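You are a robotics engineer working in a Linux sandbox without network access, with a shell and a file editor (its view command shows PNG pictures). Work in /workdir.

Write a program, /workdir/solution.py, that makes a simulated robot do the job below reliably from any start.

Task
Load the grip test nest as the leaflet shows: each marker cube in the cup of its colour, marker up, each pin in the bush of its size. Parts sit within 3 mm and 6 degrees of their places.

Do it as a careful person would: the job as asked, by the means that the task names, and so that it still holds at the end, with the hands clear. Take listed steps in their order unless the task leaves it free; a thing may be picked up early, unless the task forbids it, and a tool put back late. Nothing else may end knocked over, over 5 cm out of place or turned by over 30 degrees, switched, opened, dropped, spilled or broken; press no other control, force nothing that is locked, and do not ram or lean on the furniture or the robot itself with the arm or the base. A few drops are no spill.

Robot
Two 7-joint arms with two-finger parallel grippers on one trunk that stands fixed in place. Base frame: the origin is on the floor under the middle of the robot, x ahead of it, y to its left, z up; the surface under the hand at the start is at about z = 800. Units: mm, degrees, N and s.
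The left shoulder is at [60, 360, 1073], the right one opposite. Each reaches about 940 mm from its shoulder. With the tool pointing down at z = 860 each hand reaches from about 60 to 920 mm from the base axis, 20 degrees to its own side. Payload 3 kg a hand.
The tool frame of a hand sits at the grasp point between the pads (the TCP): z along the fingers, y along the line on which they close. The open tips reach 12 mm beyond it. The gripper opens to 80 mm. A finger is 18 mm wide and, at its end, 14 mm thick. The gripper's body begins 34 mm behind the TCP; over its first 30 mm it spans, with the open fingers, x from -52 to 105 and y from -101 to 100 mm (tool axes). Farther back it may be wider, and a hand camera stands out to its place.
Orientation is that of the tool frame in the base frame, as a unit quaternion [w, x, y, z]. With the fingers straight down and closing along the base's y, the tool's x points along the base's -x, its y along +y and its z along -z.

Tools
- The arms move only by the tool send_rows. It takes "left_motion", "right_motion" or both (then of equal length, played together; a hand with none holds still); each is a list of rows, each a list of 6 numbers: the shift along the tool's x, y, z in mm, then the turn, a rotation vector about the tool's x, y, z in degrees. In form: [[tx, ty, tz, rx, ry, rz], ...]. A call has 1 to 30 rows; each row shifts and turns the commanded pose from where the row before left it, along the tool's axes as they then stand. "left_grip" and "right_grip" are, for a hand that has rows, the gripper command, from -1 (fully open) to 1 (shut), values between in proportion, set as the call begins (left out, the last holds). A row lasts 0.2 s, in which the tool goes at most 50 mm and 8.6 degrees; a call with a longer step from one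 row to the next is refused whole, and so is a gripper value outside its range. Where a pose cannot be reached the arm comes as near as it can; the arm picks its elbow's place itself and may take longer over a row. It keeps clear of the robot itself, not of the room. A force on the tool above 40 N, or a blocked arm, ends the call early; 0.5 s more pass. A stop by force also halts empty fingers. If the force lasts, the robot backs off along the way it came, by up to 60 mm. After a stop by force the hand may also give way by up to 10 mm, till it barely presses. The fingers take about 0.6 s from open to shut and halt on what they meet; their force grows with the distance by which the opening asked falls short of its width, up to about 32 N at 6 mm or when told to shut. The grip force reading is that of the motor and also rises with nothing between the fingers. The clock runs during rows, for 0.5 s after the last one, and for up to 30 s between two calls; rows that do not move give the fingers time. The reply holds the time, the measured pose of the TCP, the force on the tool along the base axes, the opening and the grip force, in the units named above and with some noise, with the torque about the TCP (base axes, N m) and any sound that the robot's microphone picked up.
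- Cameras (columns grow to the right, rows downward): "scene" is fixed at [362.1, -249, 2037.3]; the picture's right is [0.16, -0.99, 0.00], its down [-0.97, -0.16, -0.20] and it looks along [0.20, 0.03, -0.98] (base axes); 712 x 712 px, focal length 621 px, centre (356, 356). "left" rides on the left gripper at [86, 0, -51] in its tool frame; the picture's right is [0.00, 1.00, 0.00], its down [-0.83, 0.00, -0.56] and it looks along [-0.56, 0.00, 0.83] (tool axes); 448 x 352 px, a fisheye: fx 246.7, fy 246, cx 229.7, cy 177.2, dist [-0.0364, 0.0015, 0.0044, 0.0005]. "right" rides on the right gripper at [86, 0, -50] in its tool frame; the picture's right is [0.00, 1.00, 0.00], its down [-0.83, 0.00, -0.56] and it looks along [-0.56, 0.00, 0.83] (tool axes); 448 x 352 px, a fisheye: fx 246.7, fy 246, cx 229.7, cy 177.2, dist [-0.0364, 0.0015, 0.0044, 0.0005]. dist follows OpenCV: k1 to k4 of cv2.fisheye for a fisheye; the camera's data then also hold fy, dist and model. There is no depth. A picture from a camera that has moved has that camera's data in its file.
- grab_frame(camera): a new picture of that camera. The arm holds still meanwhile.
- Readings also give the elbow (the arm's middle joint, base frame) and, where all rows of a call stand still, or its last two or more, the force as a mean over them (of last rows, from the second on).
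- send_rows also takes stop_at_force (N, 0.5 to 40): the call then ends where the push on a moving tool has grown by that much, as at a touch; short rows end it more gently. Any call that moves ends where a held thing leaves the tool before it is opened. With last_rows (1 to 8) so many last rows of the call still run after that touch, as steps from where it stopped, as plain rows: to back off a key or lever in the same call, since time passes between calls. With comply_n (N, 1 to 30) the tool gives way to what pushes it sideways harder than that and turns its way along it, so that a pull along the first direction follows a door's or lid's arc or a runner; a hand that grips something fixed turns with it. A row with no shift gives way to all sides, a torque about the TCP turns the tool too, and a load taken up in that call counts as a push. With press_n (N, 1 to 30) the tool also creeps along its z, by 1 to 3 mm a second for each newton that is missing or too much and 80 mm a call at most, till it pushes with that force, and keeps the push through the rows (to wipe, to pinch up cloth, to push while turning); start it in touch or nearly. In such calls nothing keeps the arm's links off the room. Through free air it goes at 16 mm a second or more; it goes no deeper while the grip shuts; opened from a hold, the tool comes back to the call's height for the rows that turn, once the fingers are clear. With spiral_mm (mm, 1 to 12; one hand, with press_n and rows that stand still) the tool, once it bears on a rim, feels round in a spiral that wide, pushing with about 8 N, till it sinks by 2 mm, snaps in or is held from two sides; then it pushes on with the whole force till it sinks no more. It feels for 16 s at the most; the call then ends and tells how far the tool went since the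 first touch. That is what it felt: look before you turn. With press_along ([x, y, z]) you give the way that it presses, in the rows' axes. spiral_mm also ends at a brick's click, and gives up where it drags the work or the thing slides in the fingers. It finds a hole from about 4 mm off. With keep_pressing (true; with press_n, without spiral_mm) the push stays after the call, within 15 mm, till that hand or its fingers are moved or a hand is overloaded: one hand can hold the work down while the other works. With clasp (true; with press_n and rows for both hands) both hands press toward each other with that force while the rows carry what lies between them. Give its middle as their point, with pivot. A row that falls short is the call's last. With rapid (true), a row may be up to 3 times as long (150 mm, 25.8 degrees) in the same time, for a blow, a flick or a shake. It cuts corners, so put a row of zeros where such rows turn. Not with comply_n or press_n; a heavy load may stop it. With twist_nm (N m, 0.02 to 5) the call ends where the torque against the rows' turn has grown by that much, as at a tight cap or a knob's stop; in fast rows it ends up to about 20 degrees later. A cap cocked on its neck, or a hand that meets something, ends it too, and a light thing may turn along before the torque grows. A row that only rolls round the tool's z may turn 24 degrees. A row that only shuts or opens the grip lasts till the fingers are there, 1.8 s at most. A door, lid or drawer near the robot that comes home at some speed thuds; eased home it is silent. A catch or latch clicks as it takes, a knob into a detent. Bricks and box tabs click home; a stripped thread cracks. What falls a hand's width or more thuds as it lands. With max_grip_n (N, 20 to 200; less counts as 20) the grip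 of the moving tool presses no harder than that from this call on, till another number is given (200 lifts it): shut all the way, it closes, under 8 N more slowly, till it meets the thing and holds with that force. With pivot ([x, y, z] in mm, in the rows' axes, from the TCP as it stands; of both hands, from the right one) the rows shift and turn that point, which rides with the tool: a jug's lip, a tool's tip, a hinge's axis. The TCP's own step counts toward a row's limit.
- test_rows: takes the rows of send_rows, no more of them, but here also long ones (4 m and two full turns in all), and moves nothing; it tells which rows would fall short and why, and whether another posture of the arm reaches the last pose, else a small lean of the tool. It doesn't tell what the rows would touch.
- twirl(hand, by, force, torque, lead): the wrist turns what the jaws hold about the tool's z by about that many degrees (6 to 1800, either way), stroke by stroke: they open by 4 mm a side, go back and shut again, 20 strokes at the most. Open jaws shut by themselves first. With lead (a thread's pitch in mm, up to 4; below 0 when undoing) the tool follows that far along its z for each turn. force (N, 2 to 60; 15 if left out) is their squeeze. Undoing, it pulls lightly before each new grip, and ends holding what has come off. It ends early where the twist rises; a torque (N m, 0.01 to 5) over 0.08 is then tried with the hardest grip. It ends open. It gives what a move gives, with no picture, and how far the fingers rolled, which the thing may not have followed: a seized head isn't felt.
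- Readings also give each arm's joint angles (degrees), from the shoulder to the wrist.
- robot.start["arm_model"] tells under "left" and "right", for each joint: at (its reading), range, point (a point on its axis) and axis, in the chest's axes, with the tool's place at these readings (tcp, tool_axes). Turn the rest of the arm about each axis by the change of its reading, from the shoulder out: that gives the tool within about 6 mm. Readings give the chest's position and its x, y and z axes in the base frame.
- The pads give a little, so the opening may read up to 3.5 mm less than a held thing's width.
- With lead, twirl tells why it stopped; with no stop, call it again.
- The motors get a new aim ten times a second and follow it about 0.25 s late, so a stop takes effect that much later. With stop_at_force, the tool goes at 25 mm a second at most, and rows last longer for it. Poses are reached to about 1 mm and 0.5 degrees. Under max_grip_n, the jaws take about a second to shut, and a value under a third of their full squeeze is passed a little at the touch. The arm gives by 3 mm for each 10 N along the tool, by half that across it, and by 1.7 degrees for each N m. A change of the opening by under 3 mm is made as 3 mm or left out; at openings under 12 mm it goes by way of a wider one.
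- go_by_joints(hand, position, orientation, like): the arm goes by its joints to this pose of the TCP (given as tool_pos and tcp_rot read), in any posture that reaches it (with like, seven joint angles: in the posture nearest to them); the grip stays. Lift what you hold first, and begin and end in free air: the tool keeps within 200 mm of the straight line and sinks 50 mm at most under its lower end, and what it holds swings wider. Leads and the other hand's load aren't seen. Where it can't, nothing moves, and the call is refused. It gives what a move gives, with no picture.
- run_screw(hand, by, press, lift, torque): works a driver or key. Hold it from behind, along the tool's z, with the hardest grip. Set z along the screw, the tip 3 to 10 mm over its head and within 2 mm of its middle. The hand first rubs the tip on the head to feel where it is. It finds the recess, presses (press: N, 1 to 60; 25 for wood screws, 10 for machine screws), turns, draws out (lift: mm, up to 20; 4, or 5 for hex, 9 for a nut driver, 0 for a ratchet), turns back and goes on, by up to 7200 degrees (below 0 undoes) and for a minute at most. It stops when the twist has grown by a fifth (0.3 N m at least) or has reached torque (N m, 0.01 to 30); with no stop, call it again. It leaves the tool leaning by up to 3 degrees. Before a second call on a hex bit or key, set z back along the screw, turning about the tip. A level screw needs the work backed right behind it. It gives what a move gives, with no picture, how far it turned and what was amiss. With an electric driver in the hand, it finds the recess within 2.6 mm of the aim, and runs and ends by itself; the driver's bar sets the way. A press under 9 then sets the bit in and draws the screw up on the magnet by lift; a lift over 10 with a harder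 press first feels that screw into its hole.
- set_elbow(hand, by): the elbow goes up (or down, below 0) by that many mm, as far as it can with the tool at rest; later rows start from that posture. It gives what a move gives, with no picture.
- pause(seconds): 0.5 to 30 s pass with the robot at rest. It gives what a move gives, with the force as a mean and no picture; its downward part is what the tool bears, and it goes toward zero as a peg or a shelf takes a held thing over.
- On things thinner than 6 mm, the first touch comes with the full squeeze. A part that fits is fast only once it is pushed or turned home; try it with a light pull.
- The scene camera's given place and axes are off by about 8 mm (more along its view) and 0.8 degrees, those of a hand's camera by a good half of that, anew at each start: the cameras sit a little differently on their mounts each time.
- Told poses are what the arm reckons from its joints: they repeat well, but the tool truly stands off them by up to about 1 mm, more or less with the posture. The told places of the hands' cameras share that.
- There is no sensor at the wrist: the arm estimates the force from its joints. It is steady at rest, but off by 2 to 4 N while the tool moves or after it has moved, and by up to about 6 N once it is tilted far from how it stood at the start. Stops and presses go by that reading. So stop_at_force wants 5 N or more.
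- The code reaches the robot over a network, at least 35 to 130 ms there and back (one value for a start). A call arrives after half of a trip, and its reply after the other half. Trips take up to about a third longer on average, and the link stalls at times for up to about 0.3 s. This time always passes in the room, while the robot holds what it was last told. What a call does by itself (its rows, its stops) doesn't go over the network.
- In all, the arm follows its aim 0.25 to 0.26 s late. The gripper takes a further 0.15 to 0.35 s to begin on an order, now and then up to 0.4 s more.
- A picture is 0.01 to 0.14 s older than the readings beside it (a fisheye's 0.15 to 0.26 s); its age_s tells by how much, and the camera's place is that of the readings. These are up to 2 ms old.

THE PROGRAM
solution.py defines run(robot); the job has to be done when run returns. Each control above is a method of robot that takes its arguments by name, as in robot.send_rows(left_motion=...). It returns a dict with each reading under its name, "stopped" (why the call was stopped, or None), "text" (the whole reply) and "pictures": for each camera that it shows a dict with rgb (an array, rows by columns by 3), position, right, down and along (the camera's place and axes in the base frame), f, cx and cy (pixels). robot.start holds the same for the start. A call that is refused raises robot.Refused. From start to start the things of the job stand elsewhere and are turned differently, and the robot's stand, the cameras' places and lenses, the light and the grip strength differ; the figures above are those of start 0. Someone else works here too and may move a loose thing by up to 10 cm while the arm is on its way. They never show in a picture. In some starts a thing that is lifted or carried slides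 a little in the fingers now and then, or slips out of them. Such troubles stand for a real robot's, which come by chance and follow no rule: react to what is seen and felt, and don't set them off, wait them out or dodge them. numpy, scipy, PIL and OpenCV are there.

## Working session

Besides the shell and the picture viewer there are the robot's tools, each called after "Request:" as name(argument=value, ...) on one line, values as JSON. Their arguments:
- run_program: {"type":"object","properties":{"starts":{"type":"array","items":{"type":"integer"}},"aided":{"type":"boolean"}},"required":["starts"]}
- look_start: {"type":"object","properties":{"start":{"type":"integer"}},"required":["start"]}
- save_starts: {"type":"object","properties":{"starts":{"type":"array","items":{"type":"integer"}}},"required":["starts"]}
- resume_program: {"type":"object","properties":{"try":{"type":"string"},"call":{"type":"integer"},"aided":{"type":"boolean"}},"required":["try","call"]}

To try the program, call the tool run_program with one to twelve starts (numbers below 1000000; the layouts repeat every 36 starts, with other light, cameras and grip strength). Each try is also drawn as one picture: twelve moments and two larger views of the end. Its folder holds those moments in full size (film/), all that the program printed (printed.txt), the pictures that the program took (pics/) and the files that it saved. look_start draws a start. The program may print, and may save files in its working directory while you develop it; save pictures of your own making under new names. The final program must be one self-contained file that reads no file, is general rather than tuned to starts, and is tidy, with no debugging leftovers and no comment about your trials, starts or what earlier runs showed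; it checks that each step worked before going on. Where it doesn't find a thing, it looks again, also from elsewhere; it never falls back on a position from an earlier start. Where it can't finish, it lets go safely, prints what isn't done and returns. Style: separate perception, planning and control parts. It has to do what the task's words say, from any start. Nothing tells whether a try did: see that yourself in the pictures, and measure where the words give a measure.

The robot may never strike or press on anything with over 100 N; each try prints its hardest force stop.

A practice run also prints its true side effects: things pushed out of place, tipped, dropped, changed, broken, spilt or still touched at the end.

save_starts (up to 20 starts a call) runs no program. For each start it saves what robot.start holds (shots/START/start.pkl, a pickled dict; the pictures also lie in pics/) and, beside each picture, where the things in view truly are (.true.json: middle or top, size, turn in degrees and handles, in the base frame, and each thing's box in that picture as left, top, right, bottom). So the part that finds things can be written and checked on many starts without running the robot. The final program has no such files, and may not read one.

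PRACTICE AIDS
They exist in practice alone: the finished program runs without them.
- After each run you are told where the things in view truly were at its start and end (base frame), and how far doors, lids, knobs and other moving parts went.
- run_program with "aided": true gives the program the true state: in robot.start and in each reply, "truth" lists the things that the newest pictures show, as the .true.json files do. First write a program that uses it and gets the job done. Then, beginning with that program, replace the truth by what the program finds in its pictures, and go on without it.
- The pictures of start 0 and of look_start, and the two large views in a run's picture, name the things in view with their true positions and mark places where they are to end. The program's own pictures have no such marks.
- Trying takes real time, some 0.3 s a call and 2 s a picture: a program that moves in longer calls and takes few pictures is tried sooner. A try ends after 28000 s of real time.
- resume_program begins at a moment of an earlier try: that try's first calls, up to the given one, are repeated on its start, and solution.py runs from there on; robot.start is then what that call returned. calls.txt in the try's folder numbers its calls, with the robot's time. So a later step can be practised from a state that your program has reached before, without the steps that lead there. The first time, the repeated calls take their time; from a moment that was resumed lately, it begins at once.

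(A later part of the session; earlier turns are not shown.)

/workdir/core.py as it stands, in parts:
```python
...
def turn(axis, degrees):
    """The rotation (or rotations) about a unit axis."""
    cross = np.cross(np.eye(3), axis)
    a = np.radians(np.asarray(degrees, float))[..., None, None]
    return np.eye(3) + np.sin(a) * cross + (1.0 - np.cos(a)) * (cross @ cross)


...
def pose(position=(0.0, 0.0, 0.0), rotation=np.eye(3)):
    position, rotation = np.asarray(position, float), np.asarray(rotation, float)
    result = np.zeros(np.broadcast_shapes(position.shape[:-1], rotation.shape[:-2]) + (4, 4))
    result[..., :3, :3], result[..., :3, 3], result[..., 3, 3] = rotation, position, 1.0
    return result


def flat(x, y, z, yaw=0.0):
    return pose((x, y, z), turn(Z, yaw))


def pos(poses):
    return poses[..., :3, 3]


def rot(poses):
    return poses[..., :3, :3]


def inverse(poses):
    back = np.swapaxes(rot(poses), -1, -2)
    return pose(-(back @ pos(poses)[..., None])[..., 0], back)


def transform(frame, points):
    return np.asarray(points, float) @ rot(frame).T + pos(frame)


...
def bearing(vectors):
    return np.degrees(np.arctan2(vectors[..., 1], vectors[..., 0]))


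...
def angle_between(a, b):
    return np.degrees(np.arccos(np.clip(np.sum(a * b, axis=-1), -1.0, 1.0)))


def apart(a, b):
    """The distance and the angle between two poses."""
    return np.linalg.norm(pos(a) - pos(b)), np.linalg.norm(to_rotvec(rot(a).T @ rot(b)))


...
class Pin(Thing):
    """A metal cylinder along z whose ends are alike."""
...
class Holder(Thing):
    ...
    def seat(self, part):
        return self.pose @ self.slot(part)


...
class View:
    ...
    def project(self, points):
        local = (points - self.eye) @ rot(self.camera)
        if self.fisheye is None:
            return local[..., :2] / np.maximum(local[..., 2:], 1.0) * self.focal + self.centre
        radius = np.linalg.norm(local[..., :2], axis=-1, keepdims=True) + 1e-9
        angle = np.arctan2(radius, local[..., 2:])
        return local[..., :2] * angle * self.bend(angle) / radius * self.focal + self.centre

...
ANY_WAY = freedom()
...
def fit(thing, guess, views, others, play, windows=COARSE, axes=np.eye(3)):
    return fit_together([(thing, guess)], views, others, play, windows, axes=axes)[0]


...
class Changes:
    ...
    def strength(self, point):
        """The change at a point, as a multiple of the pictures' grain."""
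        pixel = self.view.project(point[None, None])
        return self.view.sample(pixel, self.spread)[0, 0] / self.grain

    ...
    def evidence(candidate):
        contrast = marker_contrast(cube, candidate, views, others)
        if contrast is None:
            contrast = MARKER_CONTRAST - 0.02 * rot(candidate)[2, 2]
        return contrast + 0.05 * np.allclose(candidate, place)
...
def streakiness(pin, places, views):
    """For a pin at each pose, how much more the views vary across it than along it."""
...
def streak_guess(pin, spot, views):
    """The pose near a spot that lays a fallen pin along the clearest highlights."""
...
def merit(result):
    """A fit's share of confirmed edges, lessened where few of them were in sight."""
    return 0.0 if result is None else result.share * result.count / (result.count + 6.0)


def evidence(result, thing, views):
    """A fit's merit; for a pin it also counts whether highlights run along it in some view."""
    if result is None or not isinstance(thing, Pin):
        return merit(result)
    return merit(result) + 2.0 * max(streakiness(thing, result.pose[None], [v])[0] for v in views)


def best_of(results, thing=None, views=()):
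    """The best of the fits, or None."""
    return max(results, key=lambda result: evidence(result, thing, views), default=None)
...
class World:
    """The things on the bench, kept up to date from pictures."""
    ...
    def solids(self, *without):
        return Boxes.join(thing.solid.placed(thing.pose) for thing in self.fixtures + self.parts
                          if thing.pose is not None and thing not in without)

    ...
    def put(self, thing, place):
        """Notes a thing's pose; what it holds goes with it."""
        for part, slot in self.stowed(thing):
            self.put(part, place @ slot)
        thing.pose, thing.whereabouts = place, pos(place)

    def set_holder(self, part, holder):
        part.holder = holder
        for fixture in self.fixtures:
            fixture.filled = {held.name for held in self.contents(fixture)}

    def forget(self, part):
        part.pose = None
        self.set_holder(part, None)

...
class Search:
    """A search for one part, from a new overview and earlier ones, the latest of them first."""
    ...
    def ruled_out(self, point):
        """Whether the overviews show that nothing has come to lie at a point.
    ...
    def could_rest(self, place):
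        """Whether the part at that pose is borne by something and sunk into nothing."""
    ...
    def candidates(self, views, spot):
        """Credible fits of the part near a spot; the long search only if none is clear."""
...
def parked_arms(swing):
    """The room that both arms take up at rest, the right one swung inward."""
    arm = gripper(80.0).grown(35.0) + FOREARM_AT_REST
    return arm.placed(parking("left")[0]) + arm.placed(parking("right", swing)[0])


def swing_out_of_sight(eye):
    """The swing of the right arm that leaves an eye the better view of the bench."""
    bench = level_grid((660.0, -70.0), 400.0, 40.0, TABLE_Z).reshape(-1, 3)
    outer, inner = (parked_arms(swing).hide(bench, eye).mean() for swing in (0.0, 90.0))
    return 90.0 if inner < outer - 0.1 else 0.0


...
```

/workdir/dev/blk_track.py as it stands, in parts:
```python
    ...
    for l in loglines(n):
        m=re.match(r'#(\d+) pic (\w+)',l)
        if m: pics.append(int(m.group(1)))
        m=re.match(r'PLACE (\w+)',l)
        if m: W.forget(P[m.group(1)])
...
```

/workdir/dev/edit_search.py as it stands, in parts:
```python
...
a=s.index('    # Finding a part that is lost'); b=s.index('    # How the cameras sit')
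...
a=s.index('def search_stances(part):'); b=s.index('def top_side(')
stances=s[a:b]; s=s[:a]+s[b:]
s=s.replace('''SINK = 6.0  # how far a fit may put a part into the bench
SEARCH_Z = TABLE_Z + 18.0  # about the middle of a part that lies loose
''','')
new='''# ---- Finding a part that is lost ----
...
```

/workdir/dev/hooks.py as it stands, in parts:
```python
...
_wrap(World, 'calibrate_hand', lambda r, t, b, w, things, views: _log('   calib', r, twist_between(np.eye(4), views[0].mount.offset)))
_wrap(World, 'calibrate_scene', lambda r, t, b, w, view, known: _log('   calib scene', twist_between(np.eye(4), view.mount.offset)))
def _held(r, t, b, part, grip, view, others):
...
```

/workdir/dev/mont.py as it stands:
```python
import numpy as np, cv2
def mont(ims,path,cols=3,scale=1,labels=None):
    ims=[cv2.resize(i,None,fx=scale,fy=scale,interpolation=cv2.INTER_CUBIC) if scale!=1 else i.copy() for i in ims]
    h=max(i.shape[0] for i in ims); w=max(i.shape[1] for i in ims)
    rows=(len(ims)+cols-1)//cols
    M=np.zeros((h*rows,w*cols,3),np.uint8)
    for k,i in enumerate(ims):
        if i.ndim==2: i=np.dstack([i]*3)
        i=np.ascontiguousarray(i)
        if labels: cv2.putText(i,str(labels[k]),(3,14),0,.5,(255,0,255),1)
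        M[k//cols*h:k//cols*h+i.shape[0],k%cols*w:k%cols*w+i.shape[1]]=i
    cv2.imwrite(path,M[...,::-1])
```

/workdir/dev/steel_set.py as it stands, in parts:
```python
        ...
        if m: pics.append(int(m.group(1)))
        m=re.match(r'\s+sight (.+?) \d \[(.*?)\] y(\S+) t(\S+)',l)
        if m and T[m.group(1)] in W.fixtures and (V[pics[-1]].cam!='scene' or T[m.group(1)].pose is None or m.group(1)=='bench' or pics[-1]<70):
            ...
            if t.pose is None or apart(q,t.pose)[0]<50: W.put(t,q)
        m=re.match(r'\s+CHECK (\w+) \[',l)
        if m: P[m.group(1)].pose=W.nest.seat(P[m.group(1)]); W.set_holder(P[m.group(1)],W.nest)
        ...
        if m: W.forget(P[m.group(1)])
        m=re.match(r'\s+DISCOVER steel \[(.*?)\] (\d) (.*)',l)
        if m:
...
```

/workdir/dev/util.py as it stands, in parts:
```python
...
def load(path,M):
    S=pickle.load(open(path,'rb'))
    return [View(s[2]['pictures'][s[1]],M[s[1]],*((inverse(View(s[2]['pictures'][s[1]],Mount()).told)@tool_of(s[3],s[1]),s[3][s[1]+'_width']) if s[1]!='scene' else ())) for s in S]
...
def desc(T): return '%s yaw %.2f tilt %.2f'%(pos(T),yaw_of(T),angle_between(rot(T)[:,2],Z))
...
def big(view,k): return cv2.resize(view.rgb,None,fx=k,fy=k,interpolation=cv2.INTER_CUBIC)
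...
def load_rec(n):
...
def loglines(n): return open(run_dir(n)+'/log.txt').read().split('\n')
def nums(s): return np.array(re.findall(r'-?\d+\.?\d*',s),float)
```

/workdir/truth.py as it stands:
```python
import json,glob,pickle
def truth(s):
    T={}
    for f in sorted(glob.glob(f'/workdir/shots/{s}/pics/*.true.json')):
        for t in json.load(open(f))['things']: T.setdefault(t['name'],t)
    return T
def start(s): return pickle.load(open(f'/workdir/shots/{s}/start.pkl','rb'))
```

View /workdir/runs/028_start6/film.png

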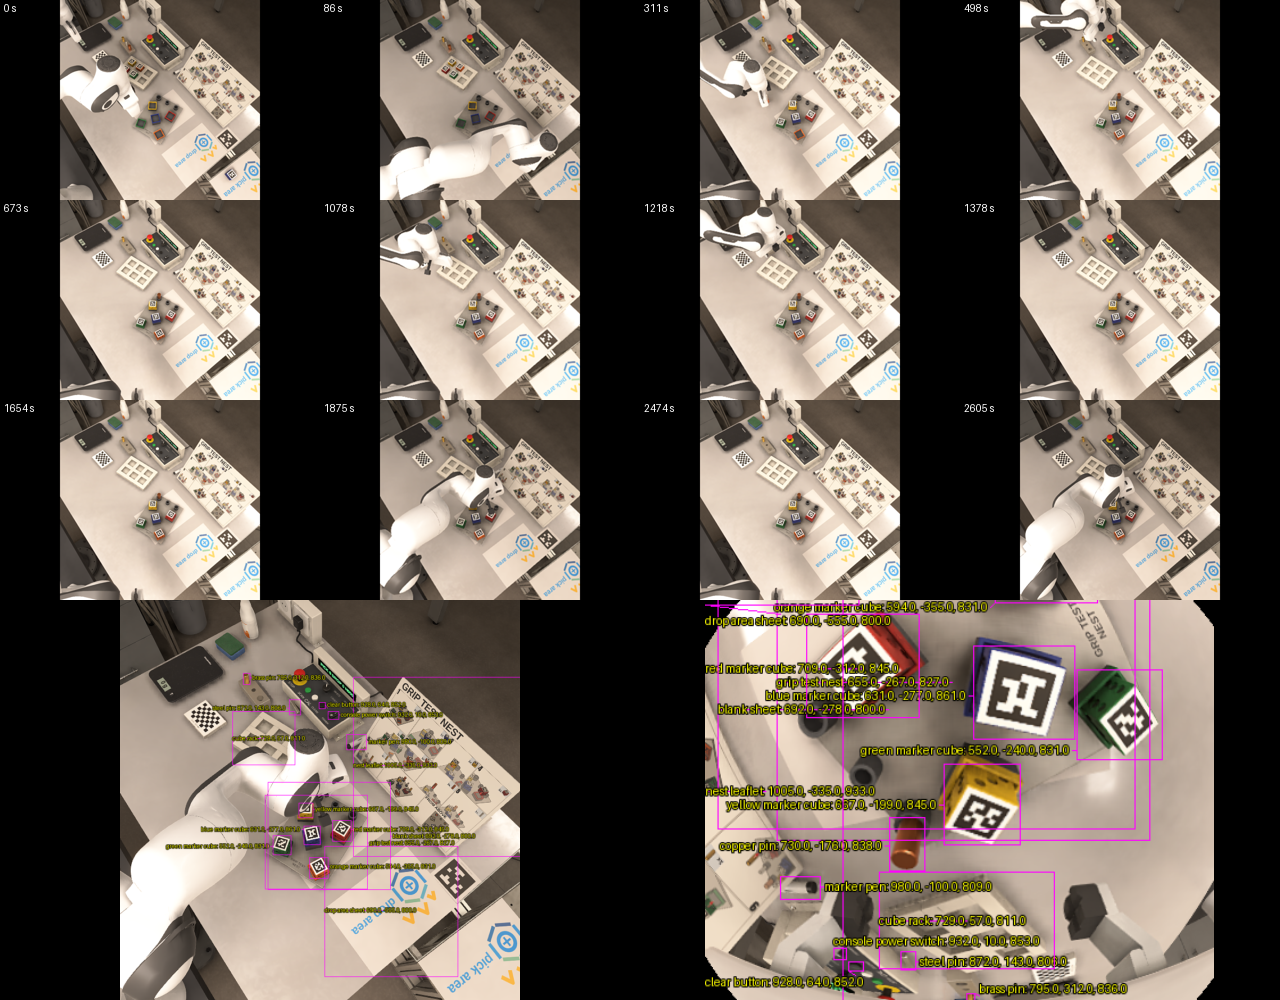

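```bash
cd /workdir && sed -n 366,400p runs/028_start6/log.txt | cut -c1-170; sed -n 723,740p runs/028_start6/log.txt | cut -c1-200; cd dev; cat > l1.py <<'EOF'
from util import *
V,M=load_rec((28,6)); L=loglines((28,6))
ks=[int(re.match(r'#(\d+)',l).group(1)) for l in L[372:380] if ' pic ' in l]; print(ks)
ims=[]
p=Pin('steel'); T=pose((872,143,806.5),turn(Z,171+90*0)@turn(X,90))
for k in ks:
    v=V[k]; im=big(v,3); c=(v.project(np.array([872,143,806.5]))*3).astype(int)
    x=int(np.clip(c[0]-280,0,im.shape[1]-560)); y=int(np.clip(c[1]-280,0,im.shape[0]-560)); ims.append(im[y:y+560,x:x+560])
from PIL import Image
Image.fromarray(np.hstack(ims)).save('/workdir/v/a.png')
EOF
timeout 200 python l1.py
```

```text
SETBACK it slipped out of the fingers
#238 431s l 20 [320.7, 622.1, 1119.2] [29.9  0.1  0.1] w 0.0 F [-1.6, -1.0, -0.8] q [-15 -38 -26 143 -16  72  -1]   
#239 pic scene
   sight bench 1 [ 883.41 -606.87  800.  ] y-89.8 t0.0 m0.92 n72 d [ 0.63 -0.14  0.    0.   -0.    0.1 ] 0.0s
   sight nest 1 [ 653.91 -268.19  800.  ] y-70.1 t0.0 m0.89 n165 d [-0.68  2.62 -0.06  0.    0.   -0.73] 0.1s
   sight rack 1 [728.61  54.37 799.99] y-73.3 t0.0 m0.95 n199 d [-0.5  -0.06 -0.32 -0.08 -0.11 -0.56] 0.1s
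   sight pin block 1 [793.09 266.14 800.  ] y-92.5 t0.0 m0.94 n118 d [ 0.43 -1.73 -0.3  -0.11 -0.06 -0.76] 0.1s
   LEADS [[871.0, 123.0], [804.0, 283.0], [813.0, 122.0], [754.0, 144.0], [767.0, 90.0], [793.0, 268.0], [766.0, 168.0], [742.0, 127.0]]
#241 436s l 19 [837.1, 184.2, 945.7] [-61.3 -11.7  -0. ] w 79.6 F [-2.7, 0.4, -1.9] q [ 12  50  -2  62  12  60 -56] ['left_grip']  
#242 pic left
#244 439s l 9 [803.7, 142.4, 946.7] [-16.4 -12.2   0.2] w 79.6 F [-1.1, -0.6, -1.5] q [ 28  43 -16  78  14  48  -7] ['left_grip']  
#245 pic left
#247 442s l 9 [808.6, 89.4, 944.9] [ 28.7 -12.    0.2] w 79.6 F [-1.9, 1.1, 0.1] q [ 38  53 -26  63  14  60  45] ['left_grip']  
#248 pic left
   DISCOVER steel [870.75 122.58 818.  ] 3 True [891.4   82.87 845.34] y-0.2 t89.9 m0.64 None 10.2s
PLAN steel left cost 64.6 open 72 0.4s
#249 test left hand would fall short: row 3, 4, 5, 6, 7, 8, 9 (row 3: the arm is stretched; short by 5.0 mm and 13.0 degrees; another posture of the arm reaches the last 
#251 460s l 30 [864.6, 85.6, 927.5] [-176.9   44.2    0.2] w 72.4 F [-0.2, 0.6, -0.8] q [  22   52   -5   74  -43   18 -119] ['left_grip']  
#252 461s l 2 [873.2, 82.9, 926.8] [180.   44.8   0.4] w 72.4 F [-1.3, 0.6, -1.3] q [  20   54   -3   71  -43   16 -123] ['left_grip']  
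#253 pic left
   sight steel 1 none  0.0s
#255 468s l 30 [329.5, 614.5, 1115.3] [26.2  0.9  0.4] w 72.4 F [-1.2, -1.2, -1.9] q [ -5 -40 -32 143 -20  74   2]   
#256 469s l 2 [321.8, 622.3, 1118.6] [29.9  0.2 -0.1] w 72.4 F [-1.7, -0.9, -1.7] q [ -6 -40 -32 143 -21  74   4]   
#257 470s l 0 [319.5, 620.1, 1120.3] [29.8  0.3  0.1] w 72.4 F [-1.0, 0.5, -1.3] q [-18 -37 -22 144 -14  72  -2] ['hand', 'position', 'orientation', 'like']  
#258 pic scene
   sight bench 1 [ 883.41 -606.87  800.  ] y-89.9 t0.0 m0.92 n72 d [ 0.63 -0.14  0.    0.   -0.    0.09] 0.0s
   sight nest 1 [ 653.94 -268.2   800.  ] y-70.1 t0.0 m0.88 n164 d [-0.65  2.61 -0.06  0.    0.   -0.72] 0.1s
   sight rack 1 [728.62  54.36 799.99] y-73.3 t0.0 m0.95 n200 d [-0.49 -0.07 -0.32 -0.08 -0.11 -0.56] 0.1s
   sight pin block 1 [793.12 266.12 800.  ] y-92.7 t0.0 m0.89 n135 d [ 0.46 -1.76 -0.3  -0.11 -0.06 -0.99] 0.1s
#259 pic scene
   sight bench 1 [ 883.41 -606.87  800.  ] y-89.9 t0.0 m0.92 n72 d [ 0.63 -0.14  0.    0.   -0.    0.1 ] 0.0s
   sight nest 1 [ 653.91 -268.2   800.  ] y-70.0 t0.0 m0.89 n165 d [-0.68  2.61 -0.06  0.    0.   -0.72] 0.1s
   sight rack 1 [728.62  54.36 799.99] y-73.3 t0.0 m0.95 n200 d [-0.49 -0.07 -0.32 -0.08 -0.11 -0.56] 0.1s
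   sight pin block 1 [793.06 266.13 800.  ] y-92.5 t0.0 m0.90 n121 d [ 0.41 -1.75 -0.3  -0.11 -0.06 -0.8 ] 0.1s
   LEADS [[804.0, 283.0], [891.0, 83.0], [870.0, 122.0], [765.0, 90.0], [763.0, 14.0], [754.0, 146.0], [793.0, 268.0], [759.0, 72.0]]
   LEADS [[871.0, 122.0], [753.0, 144.0], [804.0, 283.0], [763.0, 15.0], [759.0, 72.0], [742.0, 127.0], [727.0, -300.0], [804.0, 258.0]]
#571 1122s l 19 [836.0, 184.4, 945.2] [-61.5 -11.8  -0.2] w 79.9 F [-0.5, 0.0, -2.1] q [ 14  50  -5  63  15  60 -57] ['left_grip']  
#572 pic left
#574 1125s l 9 [803.1, 141.7, 946.4] [-16.4 -11.9   0.3] w 79.9 F [-0.3, 0.1, 0.4] q [ 28  43 -16  78  14  49  -8] ['left_grip']  
#575 pic left
#577 1128s l 9 [808.4, 88.3, 945.4] [ 28.7 -12.1  -0.2] w 79.9 F [-1.9, -0.9, -0.5] q [ 38  53 -27  62  14  60  45] ['left_grip']  
#578 pic left
   DISCOVER steel [870.55 122.16 818.  ] 3 True [873.12 138.79 811.72] y-5.0 t94.4 m0.67 None 9.6s
PLAN steel left cost 62.6 open 65 0.6s
#580 1140s l 8 [863.5, 134.4, 927.7] [ -6.5 -20.2  -4.3] w 65.2 F [-1.2, -0.3, -1.3] q [ 30  56 -22  63  13  45   7] ['left_grip']  
#581 pic left
   sight steel 1 [876.   140.25 809.19] y-5.0 t94.4 m0.77 n30 d [ 2.88  1.47 -2.53  0.    0.   -0.03] 0.0s
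#582 1143s l 6 [865.5, 136.6, 874.0] [ -6.6 -19.8  -4.7] w 65.2 F [-2.0, 0.2, -0.3] q [ 29  61 -21  61  13  42   8]   
#583 1145s l 18 [866.6, 137.9, 855.5] [ -6.5 -19.9  -4.8] w 65.2 F [-1.6, -0.5, -0.9] q [ 29  63 -20  60  13  40   8] ['stop_at_force'] stopped in row 9 (left hand): the force on the tool changed  
#584 1147s l 5 [866.4, 136.1, 883.9] [ -6.5 -19.9  -4.6] w 65.2 F [-1.1, -1.0, -2.6] q [ 29  60 -21  61  12  42   8]   
SETBACK the fingers met something on the way down
#586 1152s l 21 [320.9, 620.2, 1120.9] [29.7 -0.1 -0.2] w 65.2 F [0.3, -1.5, -1.7] q [  7 -48 -42 142 -30  79  12]   
#587 1153s l 0 [320.8, 620.0, 1120.0] [30.1 -0.1 -0.1] w 65.2 F [-0.7, -0.6, 0.7] q [-19 -37 -22 144 -14  72  -2] ['hand', 'position', 'orientation', 'like']  
[242, 245, 248]
```

View /workdir/v/a.png

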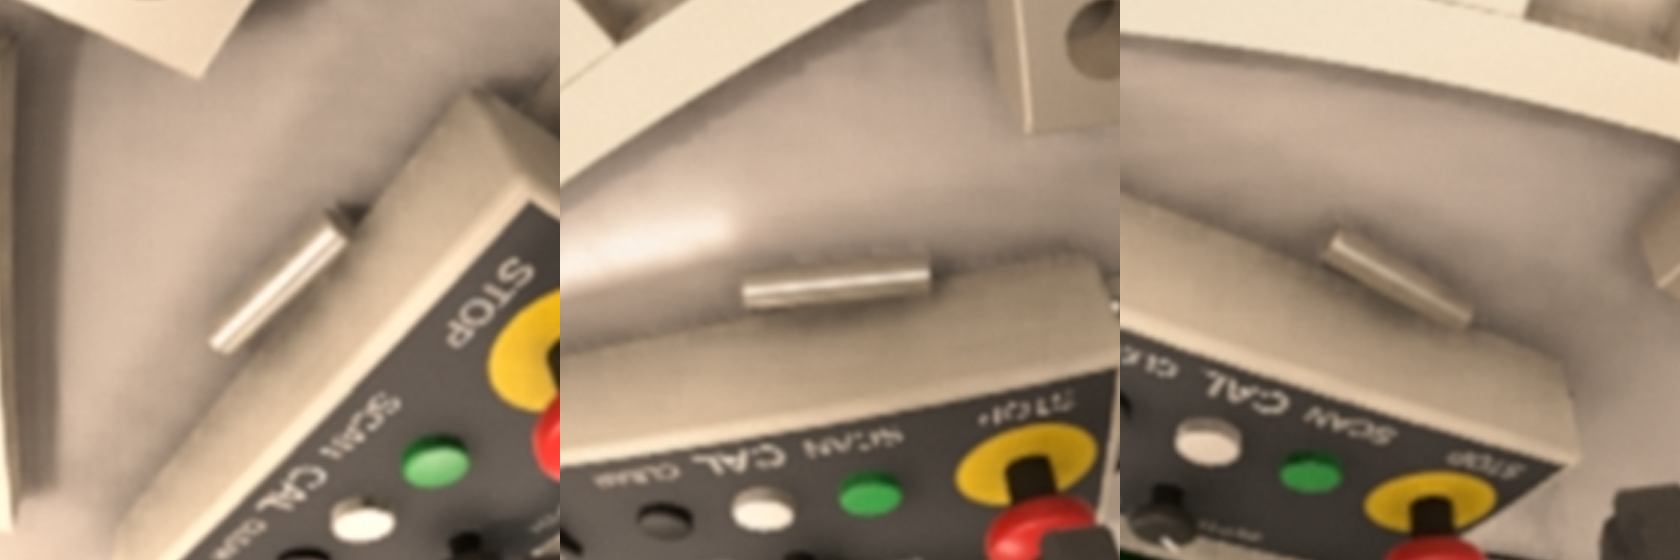

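```bash
cd /workdir/dev && cat > steel_set2.py <<'EOF'
"""collects the searches for the steel pin from recorded runs, with their overviews"""
from util import *
import copy
out=[]
def slim(v):
    v=copy.copy(v); v.image=None; v.__dict__.pop('chroma',None); return v
for n,nmax in (((8,30),9),((9,101),9),((9,106),9),((11,2),3),((11,9),9),((11,13),9),((13,13),9),((13,2),9),((13,21),9),((16,0),9),((16,10),9),((17,7),9),((22,17),9),((23,12),9),((23,25),6),((26,3),9),((26,18),14),((28,18),9),((28,19),9),((28,11),9),((28,6),14)):
    V,M=load_rec(n)
    L=loglines(n); W=World(); P={p.name:p for p in W.parts}; T={t.name:t for t in W.fixtures+W.parts}; pics=[]; scenes=[]; nf=nh=0; before=None; first=None; moved=False
    for l in L:
        m=re.match(r'#(\d+) pic (\w+)',l)
        if m:
            pics.append(int(m.group(1)))
            if m.group(2)=='scene': scenes.append(pics[-1])
        if 'calib scene' in l: first=scenes[-1]
        if l.startswith('PLAN steel') and before is None: before=scenes[-1]
        m=re.match(r'\s+sight (.+?) \d \[(.*?)\] y(\S+) t(\S+)',l)
        if m and T[m.group(1)] in W.fixtures and (V[pics[-1]].cam!='scene' or T[m.group(1)].pose is None or (m.group(1)=='bench' and n[0]<24) or pics[-1]<30):
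            q=flat(*nums(m.group(2))[:2],800,float(m.group(3))); t=T[m.group(1)]
            if t.pose is None or apart(q,t.pose)[0]<50: W.put(t,q)
        m=re.match(r'\s+CHECK (\w+) \[',l)
        if m: P[m.group(1)].pose=W.nest.seat(P[m.group(1)]); W.set_holder(P[m.group(1)],W.nest)
        m=re.match(r'PLACE (\w+)',l)
        if m: W.forget(P[m.group(1)])
        m=re.match(r'\s+DISCOVER steel \[(.*?)\] (\d) (.*)',l)
        if m:
            p=P['steel']; W.forget(p); hit=m.group(3).startswith('True')
            if (hit and nh<nmax) or (not hit and nf<2):
                nf+=not hit; nh+=hit
                vs=[V[k] for k in pics[-int(m.group(2)):]]
                out.append((n,pics[-1],copy.deepcopy(W),[slim(v) for v in vs],nums(m.group(1)),re.sub(r'\s+',' ',m.group(3)),[slim(V[k]) for k in (scenes[-1],before or first,first)]))
    print(n,len(out),flush=True); del V
pickle.dump(out,open('/tmp/steel2.pkl','wb'))
EOF
cat >> util.py <<'EOF'
def fatten(v):
    if v.image is None:
        image = cv2.GaussianBlur(v.rgb.astype(np.float32), (0, 0), 0.6)
        pixels = image[::4, ::4].reshape(-1, 3)
        low, high = np.percentile(pixels.sum(1), (55, 85))
        grey = np.median(pixels[(pixels.sum(1) >= low) & (pixels.sum(1) <= high)], axis=0)
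        v.image = image / np.maximum(grey, 1.0)
    return v
def steel_case(d):
    n,k,W,vs,spot,txt,sc=d; vs=[fatten(v) for v in vs]; sc=[fatten(v) for v in sc]; p=W.parts[6]
    sw=swing_out_of_sight(sc[0].eye) if n[0]>=25 else 0.0
    return Search(W,p,sc[0],sc[1:],parked_arms(sw)),vs,spot
EOF
rm /tmp/steel.pkl; export OMP_NUM_THREADS=1 OPENBLAS_NUM_THREADS=1; timeout 560 python steel_set2.py | tail -3; ls -la /tmp/steel2.pkl; python - <<'EOF'
from util import *
D=pickle.load(open('/tmp/steel2.pkl','rb'))
for i,d in enumerate(D): print(i,d[0],d[1],d[4].round(),d[5][:60])
EOF
```

```text
(28, 19) 63
(28, 11) 64
(28, 6) 80
-rw-r--r-- 1 agent agent 279667929 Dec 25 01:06 /tmp/steel2.pkl
0 (8, 30) 278 [ 718. -509.  818.] True [ 718.81 -529.05 829.34] y0.1 t0.1 m0.90 None 1.6s
1 (9, 101) 192 [855. 266. 818.] True [840.34 244.05 836.4 ] y-107.8 t4.5 m0.67 pin block 4.7
2 (9, 106) 294 [689. 189. 818.] False None 6.9s
3 (9, 106) 303 [672. 165. 818.] True [669.88 163.25 854.05] y-0.2 t5.9 m0.48 None 6.3s
4 (11, 2) 318 [554.  -4. 818.] False None 4.6s
5 (11, 2) 330 [808. 317. 818.] True [810.13 286.85 828.7 ] y7.6 t90.0 m0.58 None 4.6s
6 (11, 2) 343 [810. 287. 818.] True [817.39 260.78 823.9 ] y7.0 t90.0 m0.72 None 4.8s
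7 (11, 2) 356 [817. 261. 818.] True [814.67 263.16 832.13] y10.2 t103.1 m0.24 None 6.7s
8 (11, 2) 399 [811. 288. 818.] False None 9.8s
9 (11, 9) 396 [ 612. -158.  818.] True [ 620.3 -160.78 837.89] y-0.0 t0.1 m0.79 None 1.5s
10 (13, 13) 419 [501. -73. 818.] True [501.17 -68.22 805.97] y17.9 t90.0 m0.78 None 1.5s
11 (13, 2) 394 [808. 318. 818.] False None 12.4s
12 (13, 2) 403 [653. 184. 818.] True [660.27 195.88 806.24] y-44.4 t89.9 m0.77 None 13.4s
13 (13, 2) 424 [712. 179. 818.] True [716.86 194.87 807.99] y124.2 t89.9 m0.69 None 11.0s
14 (13, 2) 448 [689. 309. 818.] True [700.41 327.53 810.07] y-178.3 t94.5 m0.52 None 8.8s
15 (13, 2) 461 [808. 318. 818.] False None 12.4s
16 (13, 2) 470 [700. 328. 818.] True [702.99 329.37 806.09] y-176.6 t90.0 m0.62 None 7.4s
17 (13, 2) 502 [703. 329. 818.] True [701.53 325.73 810.14] y5.4 t90.0 m0.49 None 10.7s
18 (13, 2) 524 [690. 309. 818.] True [702.96 329.43 806.22] y5.2 t90.0 m0.69 None 10.1s
19 (13, 2) 538 [620. 103. 818.] True [628.09 100.79 836.13] y-119.5 t45.9 m0.56 None 11.2s
20 (13, 21) 726 [709.  60. 818.] True [708.5 50.71 823.78] y18.1 t106.9 m0.68 None 8.8s
21 (13, 21) 763 [561. -64. 818.] True [560.73 -65.34 829.75] y0.0 t0.2 m0.94 None 4.1s
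22 (16, 0) 114 [730.  91. 818.] True [737.8 97.77 807.36] y23.3 t85.2 m0.57 None 12.4s
23 (16, 0) 147 [341. -36. 818.] True [337.25 -35.57 829.38] y0.0 t0.1 m0.88 None 2.6s
24 (16, 10) 125 [787. -53. 818.] True [789.63 -45.07 807.89] y123.8 t90.0 m0.66 None 12.1s
25 (17, 7) 261 [637.  14. 818.] True [633.14 12.25 828.52] y-105.7 t90.0 m0.79 None 1.3s
26 (22, 17) 510 [782.  77. 818.] True [779.71 78.41 835.55] y-87.8 t0.1 m0.70 pin block 12.3s
27 (23, 12) 838 [ 652. -305.  818.] True [ 646.37 -307.4 813.79] y-23.8 t90.0 m0.68 None 11.9s
28 (23, 25) 348 [ 662. -360.  818.] False None 18.5s
29 (23, 25) 357 [ 699. -438.  818.] False None 17.9s
30 (23, 25) 599 [ 691. -342.  818.] True [ 671.82 -366.57 839.91] y70.9 t23.6 m0.54 None 18.8s
31 (23, 25) 676 [ 914. -110.  818.] True [ 937.7 -106.06 888.68] y-21.6 t77.3 m0.50 None 10.7s
32 (23, 25) 689 [ 938. -106.  818.] True [939.15 -87.53 926.25] y179.2 t90.0 m0.55 None 11.6s
33 (23, 25) 708 [939. -88. 818.] True [947.18 -79.14 923.12] y175.1 t90.3 m0.46 None 10.7s
34 (23, 25) 736 [ 633. -429.  818.] True [ 615.09 -462.35 837.96] y-121.7 t13.7 m0.57 None 17.7s
35 (23, 25) 749 [ 615. -462.  818.] True [ 612.07 -484.11 834.2 ] y-116.9 t18.9 m0.51 None 17.8s
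36 (26, 3) 217 [ 562. -420.  818.] False None 13.1s
37 (26, 3) 229 [ 531. -718.  818.] False None 10.5s
38 (26, 3) 238 [ 591. -512.  818.] True [ 605.01 -517.01 807.88] y-47.2 t90.0 m0.83 None 1.7s
39 (26, 18) 220 [ 704. -255.  818.] False None 11.5s
40 (26, 18) 232 [ 651. -429.  818.] False None 12.5s
41 (26, 18) 241 [ 897. -343.  818.] True [ 912.49 -346.7 927.42] y-38.7 t58.9 m0.58 None 10.8s
42 (26, 18) 262 [ 843. -277.  818.] True [ 856.3 -312.85 809.02] y179.5 t90.0 m0.62 None 12.5s
43 (26, 18) 283 [ 789. -241.  818.] True [ 767.61 -187.91 800.72] y168.1 t90.0 m0.58 None 10.8s
44 (26, 18) 320 [609. 101. 818.] True [593.63 131.13 813.32] y3.5 t90.0 m0.79 None 1.1s
45 (26, 18) 340 [524. 201. 818.] True [534.88 185.5 811.46] y94.3 t90.0 m0.48 None 10.9s
46 (26, 18) 378 [555. 193. 818.] True [550.17 196.4 807.04] y-87.4 t90.0 m0.47 None 10.8s
47 (26, 18) 401 [480. 266. 818.] True [487.35 296.89 813.67] y0.1 t90.1 m0.55 None 11.4s
48 (26, 18) 440 [493. 369. 818.] True [495.84 336.95 816.69] y-0.5 t90.0 m0.80 None 1.2s
49 (26, 18) 478 [688. 332. 818.] True [701.45 331.27 818.44] y0.3 t90.1 m0.55 None 9.7s
50 (26, 18) 497 [631. 401. 818.] True [609.47 429.16 814.2 ] y-90.6 t90.0 m0.54 None 9.9s
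51 (26, 18) 536 [553. 193. 818.] True [562.84 197.15 806.29] y92.1 t94.1 m0.65 None 11.5s
52 (26, 18) 559 [493. 267. 818.] True [500.34 285.5 810.72] y8.1 t105.2 m0.71 None 10.6s
53 (26, 18) 595 [510. 142. 818.] True [529.91 142.42 825.99] y-102.6 t36.0 m0.51 None 3.5s
54 (26, 18) 645 [703. 346. 818.] True [703.99 357.06 814.58] y0.5 t90.1 m0.50 None 11.3s
55 (28, 18) 213 [ 639. -445.  818.] True [ 630.24 -445.25 837.45] y-23.7 t29.8 m0.54 None 9.7s
56 (28, 18) 230 [ 661. -334.  818.] False None 10.6s
57 (28, 18) 239 [ 639. -445.  818.] True [ 630.05 -445.06 836.82] y-24.3 t30.8 m0.55 None 9.6s
58 (28, 18) 256 [ 742. -450.  818.] False None 7.3s
59 (28, 18) 331 [ 659. -435.  818.] True [ 659.89 -434.75 816.94] y92.7 t98.2 m0.53 None 6.0s
60 (28, 18) 389 [ 660. -435.  818.] True [ 659.15 -435.43 817.6 ] y92.2 t97.6 m0.55 None 7.5s
61 (28, 19) 226 [512.  34. 818.] False None 9.6s
62 (28, 19) 235 [547. 106. 818.] True [528.77 75.93 805.49] y152.6 t90.0 m0.54 None 8.8s
63 (28, 11) 216 [651. -50. 818.] True [653.42 -47.36 838.06] y-0.0 t0.1 m0.81 None 3.2s
64 (28, 6) 248 [871. 123. 818.] True [891.4 82.87 845.34] y-0.2 t89.9 m0.64 None 10.2s
65 (28, 6) 268 [804. 283. 818.] False None 11.2s
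66 (28, 6) 277 [891.  83. 818.] True [893.59 92.61 850.1 ] y1.0 t90.1 m0.53 None 8.8s
67 (28, 6) 298 [871. 123. 818.] True [891.52 97.76 845.01] y1.0 t90.0 m0.47 None 7.1s
68 (28, 6) 317 [764.  93. 818.] False None 6.0s
69 (28, 6) 353 [759.  72. 818.] True [764.84 63.74 835.8 ] y-121.5 t46.9 m0.56 None 6.0s
70 (28, 6) 390 [742. 127. 818.] True [746.16 120.41 837.95] y-136.5 t38.2 m0.59 None 5.7s
71 (28, 6) 427 [653.  56. 818.] True [695.42 41.59 837.62] y-133.8 t49.5 m0.53 None 8.2s
72 (28, 6) 559 [863. 143. 818.] True [888.64 124.53 846.63] y-179.2 t90.0 m0.55 None 9.8s
73 (28, 6) 578 [871. 122. 818.] True [873.12 138.79 811.72] y-5.0 t94.4 m0.67 None 9.6s
74 (28, 6) 642 [763.  17. 818.] True [782.34 -2.94 836.01] y-112.0 t46.4 m0.57 None 6.4s
75 (28, 6) 661 [782.  -3. 818.] True [781.58 -3.89 840.19] y-100.6 t43.0 m0.55 None 7.1s
76 (28, 6) 694 [781.  -4. 818.] True [783.82 -1.66 835.82] y-115.2 t45.3 m0.54 None 6.3s
77 (28, 6) 828 [ 671. -223.  818.] True [ 659.69 -223.18 888.5 ] y-20.6 t48.0 m0.47 None 10.3s
78 (28, 6) 849 [ 662. -219.  818.] True [ 661.34 -219.02 886.78] y-24.3 t47.6 m0.53 None 11.2s
79 (28, 6) 1229 [796. 123. 818.] True [784.52 147.43 810.5 ] y16.6 t89.9 m0.52 None 8.2s
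```

```bash
cd /workdir/dev && cat > l2.py <<'EOF'
from util import *
D=pickle.load(open('/tmp/steel2.pkl','rb'))
def ax(T): a=rot(T)[:,2]; return '%s head %.0f slope %.0f'%(pos(T).round(1),bearing(a)%180,90-angle_between(a*np.sign(a[2]+1e-9),Z))
for i in (64,67,72,73):
    S,vs,spot=steel_case(D[i]); W=S.world; p=S.part; others=W.solids(p)
    T=pose((872,143,806.5),turn(Z,171)@turn(X,90))
    print('case',i,'bench',desc(W.bench.pose),'local',transform(inverse(W.bench.pose),pos(T)))
    for o,name in ((others,'all'),(W.solids(p,W.bench),'nofurn')):
        r=fit(p,T,vs,o,ANY_WAY); print(name,ax(r.pose),'m%.2f n%.0f ev%.2f'%(merit(r),r.count,evidence(r,p,vs)),'rest',S.could_rest(r.pose),'ruled',S.ruled_out(pos(r.pose)),'streak',[float(streakiness(p,r.pose[None],[v])[0].round(3)) for v in vs])
    g=streak_guess(p,spot,vs); print('streak guess',ax(g),[float(streakiness(p,g[None],[v])[0].round(3)) for v in vs])
    for r in sorted(S.candidates(vs,spot),key=lambda r:-evidence(r,p,vs))[:5]: print('   ',ax(r.pose),'m%.2f n%.0f ev%.2f'%(merit(r),r.count,evidence(r,p,vs)),[round(float(c.strength(pos(r.pose))),1) for c in S.changes])
EOF
export OMP_NUM_THREADS=1 OPENBLAS_NUM_THREADS=1; timeout 300 python l2.py
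```

```text
case 64 bench [ 882.78 -606.73  800.  ] yaw -89.90 tilt 0.00 local [-749.75   -9.47    6.5 ]
all [872.3 141.2 813.3] head 79 slope 4 m0.60 n84 ev0.73 rest True ruled False streak [0.06300000101327896, 0.057999998331069946, 0.03700000047683716]
nofurn [870.9 141.3 806.6] head 83 slope 0 m0.52 n104 ev0.70 rest True ruled False streak [0.06700000166893005, 0.08699999749660492, 0.04399999976158142]
streak guess [889.7  83.6 848.6] head 93 slope 2 [0.10400000214576721, 0.10300000011920929, 0.10300000011920929]
    [889.9  82.3 846.1] head 93 slope 0 m0.71 n60 ev0.91 [3.1, 2.9]
    [889.5  82.3 846.7] head 93 slope 2 m0.67 n56 ev0.88 [3.2, 3.0]
    [889.4  82.5 846.9] head 93 slope 2 m0.65 n56 ev0.85 [3.2, 3.0]
    [891.1  83.7 844.6] head 93 slope 2 m0.60 n13 ev0.80 [3.1, 2.9]
    [871.8 125.2 810.6] head 84 slope 3 m0.53 n69 ev0.64 [16.0, 14.6]
case 67 bench [ 882.78 -606.73  800.  ] yaw -89.90 tilt 0.00 local [-749.75   -9.47    6.5 ]
all [871.  142.  815.2] head 85 slope 5 m0.62 n82 ev0.79 rest True ruled False streak [0.0860000029206276, 0.052000001072883606, 0.028999999165534973]
nofurn [871.4 141.8 813.3] head 85 slope 2 m0.43 n78 ev0.60 rest True ruled False streak [0.08799999952316284, 0.07199999690055847, 0.03500000014901161]
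streak guess [882.8 126.2 852. ] head 88 slope 1 [0.0989999994635582, 0.08699999749660492, 0.10300000011920929]
    [884.3 123.  856. ] head 93 slope 0 m0.58 n107 ev0.76 [5.2, 4.7]
    [880.7 127.6 848.2] head 88 slope 1 m0.59 n65 ev0.69 [6.9, 6.2]
    [881.1 127.5 848. ] head 88 slope 1 m0.51 n63 ev0.61 [6.8, 6.2]
    [880.7 125.  848.3] head 93 slope 2 m0.51 n61 ev0.61 [7.1, 6.3]
case 72 bench [ 882.78 -606.73  800.  ] yaw -89.90 tilt 0.00 local [-749.75   -9.47    6.5 ]
all [871.8 141.5 808.2] head 78 slope 2 m0.50 n73 ev0.64 rest True ruled False streak [0.05700000002980232, 0.07000000029802322, 0.028999999165534973]
nofurn [870.9 141.7 806.4] head 81 slope 1 m0.58 n115 ev0.73 rest True ruled False streak [0.05900000035762787, 0.07400000095367432, 0.03500000014901161]
streak guess [882.7 149.9 852.6] head 88 slope 3 [0.10300000011920929, 0.08500000089406967, 0.10400000214576721]
    [881.8 147.7 846.9] head 88 slope 3 m0.61 n64 ev0.68 [3.9, 3.6]
    [881.9 147.6 846.9] head 88 slope 3 m0.60 n63 ev0.67 [3.9, 3.6]
    [865.3 142.3 805.8] head 86 slope 5 m0.54 n103 ev0.65 [10.1, 9.1]
    [867.4 146.1 803.7] head 80 slope 4 m0.55 n99 ev0.63 [10.1, 9.2]
case 73 bench [ 882.78 -606.73  800.  ] yaw -89.90 tilt 0.00 local [-749.75   -9.47    6.5 ]
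all [872.5 141.6 813.3] head 79 slope 3 m0.60 n86 ev0.74 rest True ruled False streak [0.07000000029802322, 0.057999998331069946, 0.035999998450279236]
nofurn [872.7 141.8 812.4] head 80 slope 2 m0.48 n96 ev0.63 rest True ruled False streak [0.0729999989271164, 0.05900000035762787, 0.04100000113248825]
streak guess [892.6  88.6 842.9] head 89 slope 2 [0.10100000351667404, 0.09600000083446503, 0.0989999994635582]
    [884.8 122.8 855.8] head 91 slope 1 m0.56 n100 ev0.75 [4.9, 4.4]
```

```bash
cd /workdir/dev && cat > steel_run2.py <<'EOF'
from util import *
D=pickle.load(open('/tmp/steel2.pkl','rb')); part=int(sys.argv[1]); R={}
only=[int(a) for a in sys.argv[3:]]
def ax(T): a=rot(T)[:,2]; return '%s head %3.0f slope %2.0f'%(pos(T).round(),bearing(a)%180,90-angle_between(a*np.sign(a[2]+1e-9),Z))
for i,d in enumerate(D):
    if i%2!=part or (only and i not in only): continue
    S,vs,spot=steel_case(d); p=S.part; c=S.candidates(vs,spot); R[i]=c; b=best_of(c,p,vs)
    print(i,d[0],d[5][:30].ljust(30),'=>',b and '%s m%.2f ev%.2f'%(ax(b.pose),merit(b),evidence(b,p,vs)),b and [round(float(c.strength(pos(b.pose))),1) for c in S.changes],flush=True)
    for v in vs+d[6]: v.image=None
pickle.dump(R,open('/tmp/steel_%s%d.pkl'%(sys.argv[2],part),'wb'))
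EOF
export OMP_NUM_THREADS=1 OPENBLAS_NUM_THREADS=1; (timeout 560 python steel_run2.py 0 a > /tmp/o0.txt & timeout 560 python steel_run2.py 1 a > /tmp/o1.txt; wait); cat /tmp/o0.txt /tmp/o1.txt | sort -n
```

```text
0 (8, 30) True [ 718.81 -529.05 829.34]  => [ 719. -529.  829.] head 106 slope 88 m0.69 ev0.71 [4.0, 4.0]
1 (9, 101) True [840.34 244.05 836.4 ] y- => [840. 244. 837.] head   8 slope 85 m0.68 ev0.71 [4.5, 11.6]
2 (9, 106) False None 6.9s                => [670. 163. 837.] head 113 slope 88 m0.76 ev0.78 [6.3, 5.2]
3 (9, 106) True [669.88 163.25 854.05] y- => [671. 164. 836.] head  53 slope 88 m0.79 ev0.81 [6.5, 5.2]
4 (11, 2) False None 4.6s                => None None
5 (11, 2) True [810.13 286.85 828.7 ] y7 => None None
6 (11, 2) True [817.39 260.78 823.9 ] y7 => [813. 268. 839.] head 101 slope 13 m0.70 ev0.71 [6.4, 32.8]
7 (11, 2) True [814.67 263.16 832.13] y1 => None None
8 (11, 2) False None 9.8s                => None None
9 (11, 9) True [ 620.3 -160.78 837.89] y => [ 620. -161.  838.] head  80 slope 90 m0.78 ev0.78 [21.3, 23.4]
10 (13, 13) True [501.17 -68.22 805.97] y1 => [501. -68. 806.] head 108 slope  2 m0.75 ev1.03 [31.4, 30.0]
11 (13, 2) False None 12.4s               => None None
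12 (13, 2) True [660.27 195.88 806.24] y- => [660. 196. 807.] head  45 slope  3 m0.80 ev0.97 [32.9, 31.8]
13 (13, 2) True [716.86 194.87 807.99] y1 => [717. 195. 809.] head  34 slope  3 m0.70 ev0.88 [28.4, 25.3]
14 (13, 2) True [700.41 327.53 810.07] y- => [703. 330. 806.] head  95 slope  1 m0.62 ev0.84 [19.6, 17.9]
15 (13, 2) False None 12.4s               => None None
16 (13, 2) True [702.99 329.37 806.09] y- => [702. 326. 809.] head  96 slope  5 m0.55 ev0.82 [19.6, 17.9]
17 (13, 2) True [701.53 325.73 810.14] y5 => [703. 329. 805.] head  95 slope  2 m0.61 ev0.82 [19.4, 17.7]
18 (13, 2) True [702.96 329.43 806.22] y5 => [702. 329. 806.] head  94 slope  1 m0.65 ev0.83 [19.5, 17.7]
19 (13, 2) True [628.09 100.79 836.13] y- => None None
20 (13, 21) True [708.5 50.71 823.78] y18. => [708.  50. 824.] head 108 slope 16 m0.68 ev0.82 [17.4, 21.7]
21 (13, 21) True [560.73 -65.34 829.75] y0 => [561. -65. 830.] head  50 slope 90 m0.93 ev0.88 [15.9, 15.3]
22 (16, 0) True [737.8 97.77 807.36] y23. => [737.  97. 805.] head 113 slope  2 m0.65 ev0.92 [24.5, 24.0]
23 (16, 0) True [337.25 -35.57 829.38] y0 => [337. -36. 829.] head 157 slope 90 m0.88 ev0.86 [21.0, 21.1]
24 (16, 10) True [789.63 -45.07 807.89] y1 => [799. -55. 810.] head  35 slope  3 m0.57 ev0.72 [13.6, 13.7]
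25 (17, 7) True [633.14 12.25 828.52] y-1 => [633.  12. 829.] head 164 slope  4 m0.75 ev0.94 [28.4, 29.6]
26 (22, 17) True [779.71 78.41 835.55] y-8 => [779.  79. 835.] head 166 slope 87 m0.73 ev0.74 [3.2, 6.9]
27 (23, 12) True [ 646.37 -307.4 813.79] y => [ 646. -307.  814.] head  67 slope  1 m0.71 ev1.04 [20.9, 43.4]
28 (23, 25) False None 18.5s               => None None
29 (23, 25) False None 17.9s               => None None
30 (23, 25) True [ 671.82 -366.57 839.91]  => None None
31 (23, 25) True [ 937.7 -106.06 888.68] y => None None
32 (23, 25) True [939.15 -87.53 926.25] y1 => [941. -89. 925.] head  89 slope  0 m0.57 ev0.76 [2.5, 1.4]
33 (23, 25) True [947.18 -79.14 923.12] y1 => None None
34 (23, 25) True [ 615.09 -462.35 837.96]  => None None
35 (23, 25) True [ 612.07 -484.11 834.2 ]  => None None
36 (26, 3) False None 13.1s               => None None
37 (26, 3) False None 10.5s               => None None
38 (26, 3) True [ 605.01 -517.01 807.88]  => [ 605. -517.  808.] head  43 slope  1 m0.78 ev0.95 [16.3, 15.7]
39 (26, 18) False None 11.5s               => None None
40 (26, 18) False None 12.5s               => None None
41 (26, 18) True [ 912.49 -346.7 927.42] y => None None
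42 (26, 18) True [ 856.3 -312.85 809.02] y => None None
43 (26, 18) True [ 767.61 -187.91 800.72]  => None None
44 (26, 18) True [593.63 131.13 813.32] y3 => None None
45 (26, 18) True [534.88 185.5 811.46] y94 => None None
46 (26, 18) True [550.17 196.4 807.04] y-8 => None None
47 (26, 18) True [487.35 296.89 813.67] y0 => None None
48 (26, 18) True [495.84 336.95 816.69] y- => None None
49 (26, 18) True [701.45 331.27 818.44] y0 => None None
50 (26, 18) True [609.47 429.16 814.2 ] y- => None None
51 (26, 18) True [562.84 197.15 806.29] y9 => None None
52 (26, 18) True [500.34 285.5 810.72] y8. => None None
53 (26, 18) True [529.91 142.42 825.99] y- => None None
54 (26, 18) True [703.99 357.06 814.58] y0 => None None
55 (28, 18) True [ 630.24 -445.25 837.45]  => None None
56 (28, 18) False None 10.6s               => None None
57 (28, 18) True [ 630.05 -445.06 836.82]  => [ 630. -445.  837.] head  67 slope 60 m0.52 ev0.65 [6.1, 6.6]
58 (28, 18) False None 7.3s                => None None
59 (28, 18) True [ 659.89 -434.75 816.94]  => [ 660. -434.  816.] head   3 slope  9 m0.54 ev0.74 [6.5, 21.6]
60 (28, 18) True [ 659.15 -435.43 817.6 ]  => [ 659. -434.  817.] head   2 slope  6 m0.57 ev0.76 [6.7, 21.1]
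61 (28, 19) False None 9.6s                => None None
62 (28, 19) True [528.77 75.93 805.49] y15 => [529.  76. 805.] head  63 slope  3 m0.56 ev0.68 [10.3, 10.1]
63 (28, 11) True [653.42 -47.36 838.06] y- => [653. -47. 838.] head  63 slope 90 m0.80 ev0.78 [14.4, 17.6]
64 (28, 6) True [891.4 82.87 845.34] y-0. => [890.  82. 846.] head  93 slope  0 m0.71 ev0.91 [3.1, 2.9]
65 (28, 6) False None 11.2s               => None None
66 (28, 6) True [893.59 92.61 850.1 ] y1. => [893.  92. 852.] head  90 slope  4 m0.54 ev0.62 [3.3, 3.0]
67 (28, 6) True [891.52 97.76 845.01] y1. => [884. 123. 856.] head  93 slope  0 m0.58 ev0.76 [5.2, 4.7]
68 (28, 6) False None 6.0s                => None None
69 (28, 6) True [764.84 63.74 835.8 ] y-1 => [765.  64. 836.] head 147 slope 43 m0.56 ev0.64 [2.5, 31.2]
70 (28, 6) True [746.16 120.41 837.95] y- => None None
71 (28, 6) True [695.42 41.59 837.62] y-1 => None None
72 (28, 6) True [888.64 124.53 846.63] y- => [882. 148. 847.] head  88 slope  3 m0.61 ev0.68 [3.9, 3.6]
73 (28, 6) True [873.12 138.79 811.72] y- => [885. 123. 856.] head  91 slope  1 m0.56 ev0.75 [4.9, 4.4]
74 (28, 6) True [782.34 -2.94 836.01] y-1 => [782.  -3. 837.] head 157 slope 43 m0.54 ev0.66 [1.8, 3.7]
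75 (28, 6) True [781.58 -3.89 840.19] y-1 => [781.  -4. 841.] head 164 slope 47 m0.56 ev0.62 [2.0, 4.0]
76 (28, 6) True [783.82 -1.66 835.82] y-1 => [784.  -2. 836.] head 159 slope 45 m0.56 ev0.63 [1.7, 3.6]
77 (28, 6) True [ 659.69 -223.18 888.5 ]  => [ 659. -222.  887.] head  66 slope 44 m0.51 ev0.87 [0.8, 30.2]
78 (28, 6) True [ 661.34 -219.02 886.78]  => [ 661. -231.  890.] head  67 slope 42 m0.53 ev0.92 [1.0, 29.4]
79 (28, 6) True [784.52 147.43 810.5 ] y1 => [782. 152. 813.] head 107 slope  0 m0.50 ev0.68 [2.1, 18.0]
```

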